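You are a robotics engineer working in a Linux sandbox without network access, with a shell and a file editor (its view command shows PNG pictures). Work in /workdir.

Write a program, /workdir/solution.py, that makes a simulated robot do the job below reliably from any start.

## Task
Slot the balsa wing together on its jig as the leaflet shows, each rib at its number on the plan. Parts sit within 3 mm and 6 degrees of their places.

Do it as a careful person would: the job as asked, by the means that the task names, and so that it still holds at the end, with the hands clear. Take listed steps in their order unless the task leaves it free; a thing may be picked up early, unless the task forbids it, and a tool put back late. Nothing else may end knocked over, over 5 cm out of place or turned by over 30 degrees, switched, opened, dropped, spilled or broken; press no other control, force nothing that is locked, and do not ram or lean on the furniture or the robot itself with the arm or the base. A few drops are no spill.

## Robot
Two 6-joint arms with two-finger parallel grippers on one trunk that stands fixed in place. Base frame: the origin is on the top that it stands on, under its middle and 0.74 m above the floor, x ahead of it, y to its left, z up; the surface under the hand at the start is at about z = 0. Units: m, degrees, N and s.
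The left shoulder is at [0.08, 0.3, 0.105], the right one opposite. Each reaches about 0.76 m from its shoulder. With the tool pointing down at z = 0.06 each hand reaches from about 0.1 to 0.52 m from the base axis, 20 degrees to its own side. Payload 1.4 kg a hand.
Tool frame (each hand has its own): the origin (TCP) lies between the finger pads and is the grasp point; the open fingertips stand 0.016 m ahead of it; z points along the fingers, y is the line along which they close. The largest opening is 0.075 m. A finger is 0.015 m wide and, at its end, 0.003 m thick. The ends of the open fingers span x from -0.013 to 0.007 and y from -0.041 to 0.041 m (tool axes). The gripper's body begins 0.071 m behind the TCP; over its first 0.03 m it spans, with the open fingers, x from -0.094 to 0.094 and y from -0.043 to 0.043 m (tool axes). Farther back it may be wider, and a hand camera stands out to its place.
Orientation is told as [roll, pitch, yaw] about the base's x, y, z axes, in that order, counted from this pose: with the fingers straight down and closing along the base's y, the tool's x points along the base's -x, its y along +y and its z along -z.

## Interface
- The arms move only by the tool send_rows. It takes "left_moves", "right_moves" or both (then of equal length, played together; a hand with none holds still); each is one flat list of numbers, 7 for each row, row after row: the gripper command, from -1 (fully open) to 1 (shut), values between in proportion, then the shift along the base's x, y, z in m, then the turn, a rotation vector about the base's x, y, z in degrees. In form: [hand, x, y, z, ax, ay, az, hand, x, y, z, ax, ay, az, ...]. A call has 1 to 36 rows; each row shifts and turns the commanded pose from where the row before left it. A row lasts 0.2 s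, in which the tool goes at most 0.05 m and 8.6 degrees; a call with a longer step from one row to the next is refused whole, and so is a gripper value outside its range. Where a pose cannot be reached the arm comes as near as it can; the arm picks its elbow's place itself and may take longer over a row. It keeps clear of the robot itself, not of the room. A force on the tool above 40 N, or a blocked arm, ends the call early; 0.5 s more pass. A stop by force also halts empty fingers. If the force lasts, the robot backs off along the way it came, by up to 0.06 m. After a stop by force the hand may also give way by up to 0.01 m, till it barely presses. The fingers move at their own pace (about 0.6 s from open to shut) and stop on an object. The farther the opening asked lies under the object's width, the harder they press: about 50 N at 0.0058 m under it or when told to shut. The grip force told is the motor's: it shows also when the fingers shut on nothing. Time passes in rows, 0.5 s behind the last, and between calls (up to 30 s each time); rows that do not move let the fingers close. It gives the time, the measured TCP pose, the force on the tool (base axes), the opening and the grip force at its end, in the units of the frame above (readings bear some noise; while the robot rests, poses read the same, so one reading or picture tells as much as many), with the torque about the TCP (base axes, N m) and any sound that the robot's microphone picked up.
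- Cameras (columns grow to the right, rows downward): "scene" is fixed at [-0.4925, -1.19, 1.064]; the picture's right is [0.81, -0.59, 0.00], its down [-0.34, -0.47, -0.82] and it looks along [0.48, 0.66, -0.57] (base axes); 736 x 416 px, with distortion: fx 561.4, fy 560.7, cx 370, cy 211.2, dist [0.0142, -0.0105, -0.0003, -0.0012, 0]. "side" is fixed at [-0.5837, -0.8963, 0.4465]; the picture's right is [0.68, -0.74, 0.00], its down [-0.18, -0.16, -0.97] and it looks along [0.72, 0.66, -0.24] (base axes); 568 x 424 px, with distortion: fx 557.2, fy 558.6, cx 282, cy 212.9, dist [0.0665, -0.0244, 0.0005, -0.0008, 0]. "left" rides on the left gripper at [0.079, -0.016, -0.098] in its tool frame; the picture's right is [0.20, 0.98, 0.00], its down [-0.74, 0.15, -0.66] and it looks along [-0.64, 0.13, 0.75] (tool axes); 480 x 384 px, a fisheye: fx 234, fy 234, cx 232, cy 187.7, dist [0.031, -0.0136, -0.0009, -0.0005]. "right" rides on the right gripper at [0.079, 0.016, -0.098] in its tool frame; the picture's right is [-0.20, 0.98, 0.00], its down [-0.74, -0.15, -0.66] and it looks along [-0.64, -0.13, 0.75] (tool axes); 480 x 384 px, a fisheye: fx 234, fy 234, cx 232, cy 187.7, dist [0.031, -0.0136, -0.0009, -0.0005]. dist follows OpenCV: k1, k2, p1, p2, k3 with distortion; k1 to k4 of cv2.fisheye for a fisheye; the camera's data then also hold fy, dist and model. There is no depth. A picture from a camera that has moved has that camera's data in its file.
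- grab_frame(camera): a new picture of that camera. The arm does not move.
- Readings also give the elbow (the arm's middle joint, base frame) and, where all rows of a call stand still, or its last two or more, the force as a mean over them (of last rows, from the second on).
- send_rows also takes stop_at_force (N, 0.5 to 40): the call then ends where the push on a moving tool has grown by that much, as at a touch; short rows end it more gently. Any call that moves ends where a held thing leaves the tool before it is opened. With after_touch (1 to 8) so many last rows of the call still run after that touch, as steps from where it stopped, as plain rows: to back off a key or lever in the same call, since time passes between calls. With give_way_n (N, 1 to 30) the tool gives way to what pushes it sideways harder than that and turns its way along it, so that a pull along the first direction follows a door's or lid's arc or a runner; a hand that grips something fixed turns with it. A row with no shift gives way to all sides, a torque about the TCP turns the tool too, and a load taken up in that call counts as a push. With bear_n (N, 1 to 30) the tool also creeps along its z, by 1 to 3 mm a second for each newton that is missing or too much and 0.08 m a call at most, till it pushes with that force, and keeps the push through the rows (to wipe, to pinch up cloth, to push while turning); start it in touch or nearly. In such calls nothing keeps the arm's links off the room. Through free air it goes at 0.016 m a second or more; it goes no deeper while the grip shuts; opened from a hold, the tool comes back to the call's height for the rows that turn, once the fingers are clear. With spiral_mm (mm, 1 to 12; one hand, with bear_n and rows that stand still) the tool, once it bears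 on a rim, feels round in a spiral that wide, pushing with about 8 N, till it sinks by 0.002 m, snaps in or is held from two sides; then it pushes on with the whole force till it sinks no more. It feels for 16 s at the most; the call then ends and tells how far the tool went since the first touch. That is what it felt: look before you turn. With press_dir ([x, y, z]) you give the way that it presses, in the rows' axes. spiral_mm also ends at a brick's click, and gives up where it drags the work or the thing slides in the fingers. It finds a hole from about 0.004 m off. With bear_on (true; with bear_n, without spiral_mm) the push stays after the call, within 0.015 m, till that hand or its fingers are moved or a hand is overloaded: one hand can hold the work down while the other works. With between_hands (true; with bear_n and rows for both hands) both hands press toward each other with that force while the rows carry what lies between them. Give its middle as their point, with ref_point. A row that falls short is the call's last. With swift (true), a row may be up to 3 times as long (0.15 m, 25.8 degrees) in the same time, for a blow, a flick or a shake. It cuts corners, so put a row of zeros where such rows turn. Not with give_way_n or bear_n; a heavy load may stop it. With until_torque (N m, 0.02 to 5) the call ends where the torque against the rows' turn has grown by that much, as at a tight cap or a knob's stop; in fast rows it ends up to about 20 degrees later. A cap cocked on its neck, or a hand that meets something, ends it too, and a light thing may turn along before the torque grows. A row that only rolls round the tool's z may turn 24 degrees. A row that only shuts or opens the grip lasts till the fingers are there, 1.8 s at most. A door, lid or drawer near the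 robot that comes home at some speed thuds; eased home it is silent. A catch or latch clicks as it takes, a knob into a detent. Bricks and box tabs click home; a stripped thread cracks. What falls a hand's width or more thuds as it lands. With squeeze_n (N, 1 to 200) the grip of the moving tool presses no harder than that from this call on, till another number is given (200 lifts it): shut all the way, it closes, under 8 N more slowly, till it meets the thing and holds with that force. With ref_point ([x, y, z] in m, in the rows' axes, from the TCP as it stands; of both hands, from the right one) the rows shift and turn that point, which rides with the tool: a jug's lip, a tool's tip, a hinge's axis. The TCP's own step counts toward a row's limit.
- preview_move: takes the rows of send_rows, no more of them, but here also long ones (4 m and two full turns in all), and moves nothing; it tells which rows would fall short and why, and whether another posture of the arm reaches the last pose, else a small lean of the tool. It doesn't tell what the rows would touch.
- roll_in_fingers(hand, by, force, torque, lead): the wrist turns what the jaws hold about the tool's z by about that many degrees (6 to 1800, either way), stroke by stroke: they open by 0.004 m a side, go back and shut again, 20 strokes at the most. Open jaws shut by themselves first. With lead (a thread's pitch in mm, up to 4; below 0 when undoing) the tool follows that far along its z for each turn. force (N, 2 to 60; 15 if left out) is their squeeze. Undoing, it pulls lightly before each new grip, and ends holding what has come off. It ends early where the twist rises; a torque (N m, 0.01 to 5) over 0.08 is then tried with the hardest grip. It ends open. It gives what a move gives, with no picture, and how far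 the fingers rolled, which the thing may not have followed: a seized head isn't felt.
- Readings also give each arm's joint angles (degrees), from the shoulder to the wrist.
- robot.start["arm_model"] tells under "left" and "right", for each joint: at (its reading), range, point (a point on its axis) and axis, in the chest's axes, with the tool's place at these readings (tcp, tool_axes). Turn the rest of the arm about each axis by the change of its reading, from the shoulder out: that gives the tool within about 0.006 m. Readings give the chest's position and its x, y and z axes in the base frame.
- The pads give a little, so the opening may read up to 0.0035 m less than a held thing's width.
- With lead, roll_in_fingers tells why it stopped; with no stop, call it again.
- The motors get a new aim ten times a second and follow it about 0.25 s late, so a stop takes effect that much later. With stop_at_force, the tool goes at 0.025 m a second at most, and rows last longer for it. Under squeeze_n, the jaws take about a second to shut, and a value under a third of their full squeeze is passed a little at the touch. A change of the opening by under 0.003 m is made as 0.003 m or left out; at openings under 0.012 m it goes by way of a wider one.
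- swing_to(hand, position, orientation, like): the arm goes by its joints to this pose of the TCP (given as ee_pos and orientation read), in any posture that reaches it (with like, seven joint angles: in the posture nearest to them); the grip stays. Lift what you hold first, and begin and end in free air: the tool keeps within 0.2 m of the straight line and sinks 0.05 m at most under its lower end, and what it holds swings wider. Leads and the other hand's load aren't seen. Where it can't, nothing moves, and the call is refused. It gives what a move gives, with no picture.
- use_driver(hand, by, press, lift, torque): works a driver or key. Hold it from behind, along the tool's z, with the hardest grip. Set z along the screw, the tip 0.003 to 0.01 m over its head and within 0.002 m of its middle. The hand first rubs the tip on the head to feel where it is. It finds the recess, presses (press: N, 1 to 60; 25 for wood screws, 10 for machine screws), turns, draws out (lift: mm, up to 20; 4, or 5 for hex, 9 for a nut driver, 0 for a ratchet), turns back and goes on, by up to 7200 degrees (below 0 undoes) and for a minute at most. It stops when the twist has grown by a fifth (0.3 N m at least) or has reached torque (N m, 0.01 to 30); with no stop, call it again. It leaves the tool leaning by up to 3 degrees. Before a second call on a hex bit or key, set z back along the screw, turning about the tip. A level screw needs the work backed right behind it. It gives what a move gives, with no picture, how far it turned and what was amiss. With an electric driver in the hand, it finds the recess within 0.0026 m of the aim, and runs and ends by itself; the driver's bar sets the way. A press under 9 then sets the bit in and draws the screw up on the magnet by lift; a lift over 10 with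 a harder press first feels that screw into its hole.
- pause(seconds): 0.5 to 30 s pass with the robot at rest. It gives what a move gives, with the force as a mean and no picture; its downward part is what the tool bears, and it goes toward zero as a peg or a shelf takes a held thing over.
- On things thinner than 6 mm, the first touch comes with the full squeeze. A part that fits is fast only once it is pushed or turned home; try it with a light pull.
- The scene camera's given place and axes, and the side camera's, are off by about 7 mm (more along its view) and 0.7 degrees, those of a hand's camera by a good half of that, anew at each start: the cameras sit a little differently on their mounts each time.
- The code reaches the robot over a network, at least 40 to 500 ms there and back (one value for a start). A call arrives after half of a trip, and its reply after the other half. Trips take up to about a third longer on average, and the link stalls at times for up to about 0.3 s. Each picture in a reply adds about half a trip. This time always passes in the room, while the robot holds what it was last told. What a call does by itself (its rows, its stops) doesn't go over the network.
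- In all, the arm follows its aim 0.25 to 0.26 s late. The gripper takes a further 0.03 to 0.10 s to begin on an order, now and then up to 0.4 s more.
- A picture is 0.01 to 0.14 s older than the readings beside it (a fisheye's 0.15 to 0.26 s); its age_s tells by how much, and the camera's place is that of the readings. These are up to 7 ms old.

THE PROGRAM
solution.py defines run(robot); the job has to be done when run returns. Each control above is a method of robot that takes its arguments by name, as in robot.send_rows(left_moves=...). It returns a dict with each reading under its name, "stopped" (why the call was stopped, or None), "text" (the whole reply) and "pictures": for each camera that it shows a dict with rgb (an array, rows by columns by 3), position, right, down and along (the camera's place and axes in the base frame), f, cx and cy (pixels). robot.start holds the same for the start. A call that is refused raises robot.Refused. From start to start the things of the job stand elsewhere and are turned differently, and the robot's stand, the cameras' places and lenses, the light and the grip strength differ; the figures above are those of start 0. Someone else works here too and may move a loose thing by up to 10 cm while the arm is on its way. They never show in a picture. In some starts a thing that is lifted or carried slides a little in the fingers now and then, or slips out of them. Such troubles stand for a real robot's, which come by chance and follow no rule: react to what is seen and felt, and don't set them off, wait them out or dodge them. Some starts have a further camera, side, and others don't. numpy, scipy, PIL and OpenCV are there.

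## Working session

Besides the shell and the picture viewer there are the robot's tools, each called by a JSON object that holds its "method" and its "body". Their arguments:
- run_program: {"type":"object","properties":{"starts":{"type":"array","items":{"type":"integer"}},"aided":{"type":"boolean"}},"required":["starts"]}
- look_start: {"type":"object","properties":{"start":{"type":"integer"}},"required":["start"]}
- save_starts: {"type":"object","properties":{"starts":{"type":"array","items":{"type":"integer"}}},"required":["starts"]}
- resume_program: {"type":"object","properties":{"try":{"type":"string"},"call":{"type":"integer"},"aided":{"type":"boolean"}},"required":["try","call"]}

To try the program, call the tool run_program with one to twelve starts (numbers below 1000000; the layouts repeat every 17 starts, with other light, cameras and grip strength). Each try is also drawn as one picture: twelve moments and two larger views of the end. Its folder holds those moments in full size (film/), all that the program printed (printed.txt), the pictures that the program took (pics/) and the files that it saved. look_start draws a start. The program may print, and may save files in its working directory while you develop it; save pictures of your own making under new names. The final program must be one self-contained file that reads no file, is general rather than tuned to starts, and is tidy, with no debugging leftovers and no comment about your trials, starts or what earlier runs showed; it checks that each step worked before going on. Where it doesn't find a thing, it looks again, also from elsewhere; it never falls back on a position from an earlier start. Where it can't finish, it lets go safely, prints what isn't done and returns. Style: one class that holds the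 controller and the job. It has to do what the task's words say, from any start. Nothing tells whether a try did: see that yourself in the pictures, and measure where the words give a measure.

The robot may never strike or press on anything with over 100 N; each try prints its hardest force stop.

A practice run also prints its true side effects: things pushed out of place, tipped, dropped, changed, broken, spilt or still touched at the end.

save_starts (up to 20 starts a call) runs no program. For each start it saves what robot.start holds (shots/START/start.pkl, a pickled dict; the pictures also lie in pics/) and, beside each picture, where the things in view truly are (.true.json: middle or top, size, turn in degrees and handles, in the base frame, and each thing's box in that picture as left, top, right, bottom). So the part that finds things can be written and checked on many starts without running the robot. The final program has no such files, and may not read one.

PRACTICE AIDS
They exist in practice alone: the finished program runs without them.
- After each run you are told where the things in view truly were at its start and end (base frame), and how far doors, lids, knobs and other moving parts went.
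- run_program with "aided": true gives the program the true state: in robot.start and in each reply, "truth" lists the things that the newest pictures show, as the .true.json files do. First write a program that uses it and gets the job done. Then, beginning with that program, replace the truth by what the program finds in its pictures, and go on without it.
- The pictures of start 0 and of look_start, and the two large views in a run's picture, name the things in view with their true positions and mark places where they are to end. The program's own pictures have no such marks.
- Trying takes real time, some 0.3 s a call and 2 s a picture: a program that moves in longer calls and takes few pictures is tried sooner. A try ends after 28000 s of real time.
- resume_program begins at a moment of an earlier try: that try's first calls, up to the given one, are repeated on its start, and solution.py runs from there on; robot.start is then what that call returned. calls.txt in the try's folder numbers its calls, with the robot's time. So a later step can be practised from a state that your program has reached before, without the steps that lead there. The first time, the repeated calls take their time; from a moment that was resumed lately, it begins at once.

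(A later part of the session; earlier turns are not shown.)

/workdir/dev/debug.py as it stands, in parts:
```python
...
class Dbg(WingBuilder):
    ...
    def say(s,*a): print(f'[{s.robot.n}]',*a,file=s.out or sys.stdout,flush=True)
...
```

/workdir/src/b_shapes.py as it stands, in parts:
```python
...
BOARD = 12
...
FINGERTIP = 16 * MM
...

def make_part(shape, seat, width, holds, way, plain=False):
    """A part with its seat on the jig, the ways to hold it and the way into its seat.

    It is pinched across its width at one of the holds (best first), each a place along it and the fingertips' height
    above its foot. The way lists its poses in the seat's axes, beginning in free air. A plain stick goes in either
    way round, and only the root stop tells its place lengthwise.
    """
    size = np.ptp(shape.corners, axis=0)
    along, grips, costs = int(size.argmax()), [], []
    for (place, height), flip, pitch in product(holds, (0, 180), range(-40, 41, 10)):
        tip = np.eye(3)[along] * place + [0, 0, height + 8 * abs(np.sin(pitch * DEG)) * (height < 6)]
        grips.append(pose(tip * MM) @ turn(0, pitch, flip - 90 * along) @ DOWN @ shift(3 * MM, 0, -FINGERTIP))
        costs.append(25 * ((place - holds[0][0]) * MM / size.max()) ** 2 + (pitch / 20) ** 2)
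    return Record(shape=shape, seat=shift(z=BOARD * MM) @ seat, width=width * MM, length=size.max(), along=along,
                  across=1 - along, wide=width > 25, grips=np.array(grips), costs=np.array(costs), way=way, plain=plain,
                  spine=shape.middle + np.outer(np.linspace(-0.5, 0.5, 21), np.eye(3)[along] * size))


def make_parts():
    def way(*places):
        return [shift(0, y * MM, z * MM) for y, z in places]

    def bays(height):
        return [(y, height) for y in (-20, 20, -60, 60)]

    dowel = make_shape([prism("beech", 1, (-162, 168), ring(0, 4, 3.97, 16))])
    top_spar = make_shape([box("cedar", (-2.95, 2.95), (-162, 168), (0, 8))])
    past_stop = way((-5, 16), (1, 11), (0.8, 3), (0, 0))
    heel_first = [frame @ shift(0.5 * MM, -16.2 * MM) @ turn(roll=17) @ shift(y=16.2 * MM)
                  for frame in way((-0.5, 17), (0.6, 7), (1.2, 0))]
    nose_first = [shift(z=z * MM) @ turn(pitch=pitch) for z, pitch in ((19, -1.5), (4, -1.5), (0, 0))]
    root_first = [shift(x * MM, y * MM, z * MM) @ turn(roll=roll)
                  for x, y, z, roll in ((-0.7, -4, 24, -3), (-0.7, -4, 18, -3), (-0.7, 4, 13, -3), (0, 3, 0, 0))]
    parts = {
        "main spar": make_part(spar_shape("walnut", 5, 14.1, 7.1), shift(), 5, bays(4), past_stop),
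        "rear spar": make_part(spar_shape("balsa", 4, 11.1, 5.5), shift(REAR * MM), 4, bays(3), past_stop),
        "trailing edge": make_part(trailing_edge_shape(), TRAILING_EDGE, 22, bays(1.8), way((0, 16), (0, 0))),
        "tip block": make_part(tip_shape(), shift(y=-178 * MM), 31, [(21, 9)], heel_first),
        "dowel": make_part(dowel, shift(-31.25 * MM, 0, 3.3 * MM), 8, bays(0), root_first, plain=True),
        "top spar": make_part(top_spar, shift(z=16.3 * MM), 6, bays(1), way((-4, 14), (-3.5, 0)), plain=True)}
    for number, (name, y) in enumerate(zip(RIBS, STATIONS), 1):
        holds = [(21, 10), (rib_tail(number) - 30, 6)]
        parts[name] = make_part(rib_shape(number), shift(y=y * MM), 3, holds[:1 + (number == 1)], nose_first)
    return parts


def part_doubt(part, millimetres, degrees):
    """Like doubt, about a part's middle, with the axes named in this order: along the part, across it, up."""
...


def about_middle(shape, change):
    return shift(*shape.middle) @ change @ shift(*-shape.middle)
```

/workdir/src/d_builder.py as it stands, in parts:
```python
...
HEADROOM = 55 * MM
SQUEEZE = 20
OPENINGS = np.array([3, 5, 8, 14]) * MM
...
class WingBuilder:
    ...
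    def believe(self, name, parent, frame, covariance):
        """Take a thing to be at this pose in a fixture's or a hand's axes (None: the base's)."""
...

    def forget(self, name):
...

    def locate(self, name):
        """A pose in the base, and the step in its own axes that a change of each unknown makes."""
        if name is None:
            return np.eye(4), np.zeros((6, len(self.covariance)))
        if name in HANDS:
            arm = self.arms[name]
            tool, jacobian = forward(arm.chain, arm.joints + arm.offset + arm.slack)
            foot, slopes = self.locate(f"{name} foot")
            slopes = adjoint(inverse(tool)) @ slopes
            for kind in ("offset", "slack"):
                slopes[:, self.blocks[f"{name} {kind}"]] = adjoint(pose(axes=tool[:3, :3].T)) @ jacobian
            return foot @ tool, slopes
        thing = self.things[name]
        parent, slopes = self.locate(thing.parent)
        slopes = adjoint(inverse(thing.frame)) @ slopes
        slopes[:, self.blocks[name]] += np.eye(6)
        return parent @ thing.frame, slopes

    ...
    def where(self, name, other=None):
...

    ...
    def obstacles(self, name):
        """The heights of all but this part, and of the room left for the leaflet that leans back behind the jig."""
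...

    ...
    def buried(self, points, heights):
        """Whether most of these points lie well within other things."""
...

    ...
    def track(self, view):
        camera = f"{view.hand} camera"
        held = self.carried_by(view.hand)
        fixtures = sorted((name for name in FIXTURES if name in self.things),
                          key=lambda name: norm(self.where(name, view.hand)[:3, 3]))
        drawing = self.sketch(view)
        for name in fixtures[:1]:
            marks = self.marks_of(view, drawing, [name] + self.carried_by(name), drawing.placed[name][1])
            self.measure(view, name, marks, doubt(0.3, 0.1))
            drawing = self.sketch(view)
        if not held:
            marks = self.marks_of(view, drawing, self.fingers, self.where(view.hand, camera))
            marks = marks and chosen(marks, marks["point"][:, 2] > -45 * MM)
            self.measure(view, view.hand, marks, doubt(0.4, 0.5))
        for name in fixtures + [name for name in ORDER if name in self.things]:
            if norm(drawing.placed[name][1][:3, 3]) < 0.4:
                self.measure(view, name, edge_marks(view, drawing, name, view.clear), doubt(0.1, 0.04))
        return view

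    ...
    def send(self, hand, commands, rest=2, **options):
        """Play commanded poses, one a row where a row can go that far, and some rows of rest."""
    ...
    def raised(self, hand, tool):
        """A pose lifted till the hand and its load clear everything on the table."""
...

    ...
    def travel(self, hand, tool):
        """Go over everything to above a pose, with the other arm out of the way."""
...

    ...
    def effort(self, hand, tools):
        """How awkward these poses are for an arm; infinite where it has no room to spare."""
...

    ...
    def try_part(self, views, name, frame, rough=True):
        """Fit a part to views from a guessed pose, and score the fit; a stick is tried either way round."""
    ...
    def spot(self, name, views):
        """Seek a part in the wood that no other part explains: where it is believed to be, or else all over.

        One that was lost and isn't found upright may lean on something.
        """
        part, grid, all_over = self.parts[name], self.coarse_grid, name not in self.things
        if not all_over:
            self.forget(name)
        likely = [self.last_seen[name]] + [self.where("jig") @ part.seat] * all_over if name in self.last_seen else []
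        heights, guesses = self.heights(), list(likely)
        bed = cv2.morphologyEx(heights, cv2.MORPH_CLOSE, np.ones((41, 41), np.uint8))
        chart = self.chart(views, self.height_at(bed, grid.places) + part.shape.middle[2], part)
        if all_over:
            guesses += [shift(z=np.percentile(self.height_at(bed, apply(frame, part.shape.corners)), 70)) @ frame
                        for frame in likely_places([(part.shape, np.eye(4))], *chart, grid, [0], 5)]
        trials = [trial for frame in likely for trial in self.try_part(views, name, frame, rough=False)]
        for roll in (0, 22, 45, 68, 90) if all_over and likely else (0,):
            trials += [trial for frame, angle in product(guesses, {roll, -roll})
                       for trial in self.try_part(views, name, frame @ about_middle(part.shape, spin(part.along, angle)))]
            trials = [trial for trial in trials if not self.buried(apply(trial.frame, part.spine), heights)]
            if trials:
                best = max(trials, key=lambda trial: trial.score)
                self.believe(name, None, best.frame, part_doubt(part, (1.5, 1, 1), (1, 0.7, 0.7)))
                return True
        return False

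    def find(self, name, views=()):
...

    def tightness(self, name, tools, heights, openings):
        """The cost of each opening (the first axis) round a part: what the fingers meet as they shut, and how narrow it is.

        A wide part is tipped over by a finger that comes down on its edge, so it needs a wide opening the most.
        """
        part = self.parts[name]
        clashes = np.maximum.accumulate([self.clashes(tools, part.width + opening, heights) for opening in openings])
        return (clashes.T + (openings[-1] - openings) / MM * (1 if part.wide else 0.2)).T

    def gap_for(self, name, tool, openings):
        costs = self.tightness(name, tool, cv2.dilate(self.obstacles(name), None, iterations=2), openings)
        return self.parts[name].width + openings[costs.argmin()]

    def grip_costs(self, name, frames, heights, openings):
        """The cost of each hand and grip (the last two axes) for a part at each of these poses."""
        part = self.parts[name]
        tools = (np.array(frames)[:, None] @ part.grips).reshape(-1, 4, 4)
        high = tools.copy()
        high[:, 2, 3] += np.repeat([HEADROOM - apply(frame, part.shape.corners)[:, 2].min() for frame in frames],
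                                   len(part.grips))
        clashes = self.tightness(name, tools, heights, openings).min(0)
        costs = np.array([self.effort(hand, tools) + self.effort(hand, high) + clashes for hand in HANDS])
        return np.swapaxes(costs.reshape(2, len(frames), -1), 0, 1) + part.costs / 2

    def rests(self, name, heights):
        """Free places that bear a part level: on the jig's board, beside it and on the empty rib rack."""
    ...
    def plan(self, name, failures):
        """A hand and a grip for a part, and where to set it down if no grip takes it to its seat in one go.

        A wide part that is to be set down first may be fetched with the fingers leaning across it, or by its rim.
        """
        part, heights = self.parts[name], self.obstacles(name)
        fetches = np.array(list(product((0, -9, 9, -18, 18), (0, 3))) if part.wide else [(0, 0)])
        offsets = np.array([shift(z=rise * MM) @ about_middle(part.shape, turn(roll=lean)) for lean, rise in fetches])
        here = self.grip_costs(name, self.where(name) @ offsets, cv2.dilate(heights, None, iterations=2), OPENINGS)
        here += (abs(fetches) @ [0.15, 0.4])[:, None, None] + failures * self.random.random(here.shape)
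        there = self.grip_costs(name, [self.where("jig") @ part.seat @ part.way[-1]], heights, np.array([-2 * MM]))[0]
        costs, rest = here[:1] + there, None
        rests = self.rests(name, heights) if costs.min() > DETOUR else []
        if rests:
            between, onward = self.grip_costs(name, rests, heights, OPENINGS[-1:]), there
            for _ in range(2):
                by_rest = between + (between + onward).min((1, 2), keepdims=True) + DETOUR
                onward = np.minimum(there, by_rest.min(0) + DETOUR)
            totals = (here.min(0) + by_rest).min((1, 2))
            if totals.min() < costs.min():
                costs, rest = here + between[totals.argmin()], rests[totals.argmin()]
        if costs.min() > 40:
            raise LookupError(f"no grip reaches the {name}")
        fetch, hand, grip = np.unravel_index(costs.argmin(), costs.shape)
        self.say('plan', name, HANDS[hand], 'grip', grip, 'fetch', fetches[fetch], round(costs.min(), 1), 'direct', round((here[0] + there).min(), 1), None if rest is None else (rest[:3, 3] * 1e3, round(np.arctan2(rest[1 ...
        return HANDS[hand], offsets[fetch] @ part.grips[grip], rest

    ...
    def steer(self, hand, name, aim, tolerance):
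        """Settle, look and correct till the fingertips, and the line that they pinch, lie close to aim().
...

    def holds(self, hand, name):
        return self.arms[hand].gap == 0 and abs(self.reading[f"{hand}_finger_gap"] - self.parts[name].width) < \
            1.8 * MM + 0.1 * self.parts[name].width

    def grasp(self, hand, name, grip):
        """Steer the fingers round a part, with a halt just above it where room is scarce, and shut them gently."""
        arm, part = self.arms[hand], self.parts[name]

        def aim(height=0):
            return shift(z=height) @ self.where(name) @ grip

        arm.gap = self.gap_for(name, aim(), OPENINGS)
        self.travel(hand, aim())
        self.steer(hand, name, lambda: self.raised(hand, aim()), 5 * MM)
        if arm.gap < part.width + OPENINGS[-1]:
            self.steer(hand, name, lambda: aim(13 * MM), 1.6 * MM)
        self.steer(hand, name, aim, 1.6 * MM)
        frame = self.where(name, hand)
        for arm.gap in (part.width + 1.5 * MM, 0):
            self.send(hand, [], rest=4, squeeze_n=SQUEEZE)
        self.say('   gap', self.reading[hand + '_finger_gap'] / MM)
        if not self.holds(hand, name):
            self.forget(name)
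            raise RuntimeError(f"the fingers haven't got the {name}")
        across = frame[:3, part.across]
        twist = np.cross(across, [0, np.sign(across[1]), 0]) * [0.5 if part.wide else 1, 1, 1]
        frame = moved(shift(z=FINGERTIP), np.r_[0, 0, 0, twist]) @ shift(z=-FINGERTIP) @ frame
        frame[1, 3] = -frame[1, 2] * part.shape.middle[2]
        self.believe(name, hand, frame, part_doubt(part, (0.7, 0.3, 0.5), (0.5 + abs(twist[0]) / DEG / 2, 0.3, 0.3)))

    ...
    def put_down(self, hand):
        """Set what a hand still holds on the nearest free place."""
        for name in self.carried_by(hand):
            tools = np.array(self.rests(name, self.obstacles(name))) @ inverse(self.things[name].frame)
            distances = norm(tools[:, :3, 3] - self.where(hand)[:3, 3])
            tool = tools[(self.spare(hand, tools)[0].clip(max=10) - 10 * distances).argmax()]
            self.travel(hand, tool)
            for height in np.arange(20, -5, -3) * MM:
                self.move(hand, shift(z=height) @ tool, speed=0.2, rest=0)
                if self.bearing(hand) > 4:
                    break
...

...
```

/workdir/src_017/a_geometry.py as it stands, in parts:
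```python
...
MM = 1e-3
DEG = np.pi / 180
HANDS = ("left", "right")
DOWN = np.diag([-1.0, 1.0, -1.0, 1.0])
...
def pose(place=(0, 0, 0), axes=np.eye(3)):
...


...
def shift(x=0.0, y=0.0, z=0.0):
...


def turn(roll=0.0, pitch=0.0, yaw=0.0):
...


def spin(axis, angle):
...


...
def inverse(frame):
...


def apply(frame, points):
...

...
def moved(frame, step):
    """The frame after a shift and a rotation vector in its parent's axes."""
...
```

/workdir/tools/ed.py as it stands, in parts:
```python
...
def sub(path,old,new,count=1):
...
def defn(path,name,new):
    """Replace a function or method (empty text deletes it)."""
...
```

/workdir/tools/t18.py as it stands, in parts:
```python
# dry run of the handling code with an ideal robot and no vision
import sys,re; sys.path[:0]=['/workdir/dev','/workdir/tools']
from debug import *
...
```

```bash
cd /workdir && for p in "main spar" "rear spar" "trailing" "rib" "tip" "dowel" "top spar"; do echo -n "$p: "; cat runs/01[568]*/dbg.txt | awk -v p="plan $p" '/ plan /{on=index($0,p)} on&&/ gap /{printf "%.1f\n",$3}' | sort -n | uniq -c | awk '{printf "%s×%s ",$2,$1}'; echo; done; sed -n '/^def spin/,/^def apply/p' src/a_geometry.py
cat > /tmp/e.py <<'E'
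import sys; sys.path.insert(0,'/workdir/tools')
from ed import *
defn(B,'make_part','''
def about_middle(shape, change):
    return shift(*shape.middle) @ change @ shift(*-shape.middle)


def rolled(shape, angle):
    """A shape's pose on the floor when it has rolled by an angle about its length."""
    frame = about_middle(shape, spin(np.ptp(shape.corners, axis=0).argmax(), angle))
    return shift(z=-apply(frame, shape.corners)[:, 2].min()) @ frame


def make_stance(shape, angle, width, holds):
    """How a part is pinched across its width when it has rolled by an angle.

    Each hold (best first) is a place along the part and the fingertips' height above the floor.
    """
    size, frame, grips, costs = np.ptp(shape.corners, axis=0), rolled(shape, angle), [], []
    for (place, height), flip, pitch in product(holds, (0, 180), range(-40, 41, 10)):
        tip = np.eye(3)[size.argmax()] * place + [0, 0, height + 8 * abs(np.sin(pitch * DEG)) * (width > 3)]
        grips.append(pose(tip * MM) @ turn(0, pitch, flip - 90 * size.argmax()) @ DOWN @ shift(3 * MM, 0, -FINGERTIP))
        costs.append(25 * ((place - holds[0][0]) * MM / size.max()) ** 2 + (pitch / 20) ** 2)
    return Record(shape=shape, on_floor=frame, width=width * MM, wide=width > 25, grips=inverse(frame) @ np.array(grips),
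                  costs=np.array(costs))


def make_part(shape, seat, width, holds, way, plain=False):
    """A part, upright, with its seat on the jig, the way into it and its stances on either side.

    The way lists its poses in the seat's axes, beginning in free air. A plain stick goes in either way round, and only
    the root stop tells its place lengthwise.
    """
    size, upright = np.ptp(shape.corners, axis=0), make_stance(shape, 0, width, holds)
    along, side_height = int(size.argmax()), max(0.5, width / 2 - 2)
    side_holds = [(place, side_height) for place in ((-20, 20, -60, 60) if along else (-18,))]
    return Record(**vars(upright), seat=shift(z=BOARD * MM) @ seat, length=size.max(), along=along, across=1 - along,
                  spine=shape.middle + np.outer(np.linspace(-0.5, 0.5, 21), np.eye(3)[along] * size), way=way, plain=plain,
                  sides=[make_stance(shape, angle, size[2] / MM, side_holds) for angle in (-90, 90)])
''')
s=open(B).read(); i=s.rindex('def about_middle'); open(B,'w').write(s[:i].rstrip('\n')+'\n\n\n')
sub(B,'[(21, 9)], heel_first','[(21, 9.5)], heel_first')
sub(D,'''        for roll in (0, 22, 45, 68, 90) if all_over and likely else (0,):
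            trials += [trial for frame, angle in product(guesses, {roll, -roll})
                       for trial in self.try_part(views, name, frame @ about_middle(part.shape, spin(part.along, angle)))]
            trials = [trial for trial in trials if not self.buried(apply(trial.frame, part.spine), heights)]
            if trials:
                best = max(trials, key=lambda trial: trial.score)
                self.believe(name, None, best.frame, part_doubt(part, (1.5, 1, 1), (1, 0.7, 0.7)))
                return True
        return False
''','''        for frame, angle in product(guesses, np.linspace(-90, 90, 9) if all_over and likely and name != "dowel" else [0]):
            trials += self.try_part(views, name, frame @ rolled(part.shape, angle))
        trials = [trial for trial in trials if not self.buried(apply(trial.frame, part.spine), heights)]
        if trials:
            best = max(trials, key=lambda trial: trial.score)
            self.believe(name, None, best.frame, part_doubt(part, (1.5, 1, 1), (1, 0.7, 0.7)))
        return bool(trials)
''')
sub(D,"One that was lost and isn't found upright may lean on something.","One that was lost may lean on something or lie on its side.")
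defn(D,'tightness','''
    def stance(self, name, tool=DOWN):
        """The stance of a part, upright or on a side, whose top faces a hand in this pose."""
        part, up = self.parts[name], -tool[:3, 2] @ self.where(name)[:3, :3]
        return max([part, *part.sides], key=lambda stance: stance.on_floor[2, :3] @ up + 0.2 * (stance is part))

    def tightness(self, stance, tools, heights, openings):
        """The cost of each opening (the first axis) round a part: what the fingers meet as they shut, and how narrow it is.

        A wide part is tipped over by a finger that comes down on its edge, so it needs a wide opening the most.
        """
        clashes = np.maximum.accumulate([self.clashes(tools, stance.width + opening, heights) for opening in openings])
        return (clashes.T + (openings[-1] - openings) / MM * (1 if stance.wide else 0.2)).T
''')
defn(D,'gap_for','''
    def gap_for(self, name, tool, openings):
        stance, heights = self.stance(name, tool), cv2.dilate(self.obstacles(name), None, iterations=2)
        return stance.width + openings[self.tightness(stance, tool, heights, openings).argmin()]
''')
defn(D,'grip_costs','''
    def grip_costs(self, stance, frames, heights, openings):
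        """The cost of each hand and grip (the last two axes) for a part at each of these poses."""
        tools = (np.array(frames)[:, None] @ stance.grips).reshape(-1, 4, 4)
        high = tools.copy()
        high[:, 2, 3] += np.repeat([HEADROOM - apply(frame, stance.shape.corners)[:, 2].min() for frame in frames],
                                   len(stance.grips)).clip(0)
        clashes = self.tightness(stance, tools, heights, openings).min(0)
        costs = np.array([self.effort(hand, tools) + self.effort(hand, high) + clashes for hand in HANDS])
        return np.swapaxes(costs.reshape(2, len(frames), -1), 0, 1) + stance.costs / 2
''')
sub(D,'self.grip_costs(name, ','self.grip_costs(part, ',3)
defn(D,'holds','''
    def holds(self, hand, name):
        """Whether the fingers have stopped at a part's width."""
        width, gap = self.stance(name, self.where(hand)).width, self.reading[f"{hand}_finger_gap"]
        return self.arms[hand].gap == 0 and abs(gap - width) < 1.8 * MM + 0.1 * width

    def pinch(self, hand, name):
        """Shut the fingers gently on a part between them, which squares it to them."""
        arm, stance, frame = self.arms[hand], self.stance(name, self.where(hand)), self.where(name, hand)
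        for arm.gap in (stance.width + 1.5 * MM, 0):
            self.send(hand, [], rest=4, squeeze_n=SQUEEZE)
        self.say('   gap', self.reading[hand + '_finger_gap'] / MM)
        if not self.holds(hand, name):
            self.lose(name, f"the fingers haven't got the {name}")
        across = frame[:3, abs(frame[1, :3]).argmax()]
        twist = np.cross(across, [0, np.sign(across[1]), 0]) * [0.5 if stance.wide else 1, 1, 1]
        frame = moved(shift(z=FINGERTIP), np.r_[0, 0, 0, twist]) @ shift(z=-FINGERTIP) @ frame
        frame[1, 3] = -frame[1, 2] * stance.shape.middle[2]
        tilts = 0.5 + abs(twist[0]) / DEG / 2, 0.3, 0.3
        self.believe(name, hand, frame, part_doubt(self.parts[name], (0.7, 0.3, 0.5), tilts))
''')
defn(D,'grasp','''
    def grasp(self, hand, name, grip):
        """Steer the fingers round a part, with a halt just above it where room is scarce, and shut them."""
        def aim(height=0):
            return shift(z=height) @ self.where(name) @ grip

        self.arms[hand].gap = self.gap_for(name, aim(), OPENINGS)
        self.travel(hand, aim())
        self.steer(hand, name, lambda: self.raised(hand, aim()), 5 * MM)
        if self.arms[hand].gap < self.stance(name, aim()).width + OPENINGS[-1]:
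            self.steer(hand, name, lambda: aim(13 * MM), 1.6 * MM)
        self.steer(hand, name, aim, 1.6 * MM)
        self.pinch(hand, name)
''')
sub(D,'''        if not held:
            self.forget(name)
        raise RuntimeError(f"the {name} isn't where it was")''','''        self.lose(name, f"the {name} isn't where it was")''')
sub(D,'''    def locate(self, name):''','''    def lose(self, name, reason):
        """End a step because a part isn't as believed; unless a hand holds it, it has to be sought anew."""
        if self.things[name].parent not in HANDS:
            self.forget(name)
        raise RuntimeError(reason)

    def locate(self, name):''')
sub(D,'''            tools = np.array(self.rests(name, self.obstacles(name))) @ inverse(self.things[name].frame)
''','''            grip = self.stance(name, self.where(hand)).on_floor @ inverse(self.things[name].frame)
            tools = np.array(self.rests(name, self.obstacles(name))) @ grip
''')
E
python /tmp/e.py && ./mk && python tools/t18.py 14 16 55 | tail -4
```

```text
main spar: 4.2×3 4.3×10 4.4×14 4.5×1 4.6×1 
rear spar: 3.2×12 3.3×8 3.4×8 
trailing: 20.8×1 20.9×2 21.0×2 21.1×11 21.2×3 21.3×9 
rib: 2.4×2 2.5×48 2.6×107 2.7×125 2.8×13 2.9×1 3.0×1 
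tip: 30.2×1 30.3×3 30.4×7 30.5×4 30.6×14 30.7×2 30.8×2 31.9×1 32.8×1 
dowel: 6.6×2 6.7×5 6.8×6 6.9×3 7.0×4 7.1×1 7.2×2 
top spar: 5.1×1 5.2×3 5.3×15 5.4×3 5.5×1 
def spin(axis, angle):
    return turn(*np.eye(3)[axis] * angle)


def levelled(frame):
    return shift(*frame[:3, 3]) @ turn(yaw=np.arctan2(frame[1, 0], frame[0, 0]) / DEG)


def inverse(frame):
    return pose(-frame[:3, :3].T @ frame[:3, 3], frame[:3, :3].T)


def apply(frame, points):
[332] plan tip block right grip 12 fetch [0 3] 2.3 direct 22.6 (array([ 281.4 , -176.38,   13.57]), -55)
[352] plan tip block right grip 4 fetch [0 0] 0.0 direct 0.0 None
far 0.194
masp 20 124 138; resp 20 140 215; tred 20 132 194; ri1 42 337 122; ri2 42 344 95; ri3 42 340 91; ri4 21 165 86; ri5 21 171 92; ri6 41 315 88; ri7 21 174 72; ri8 21 171 149; ri9 21 171 70; tibl 40 283 173; do 22 178 197; tosp 21 152 193; 
```

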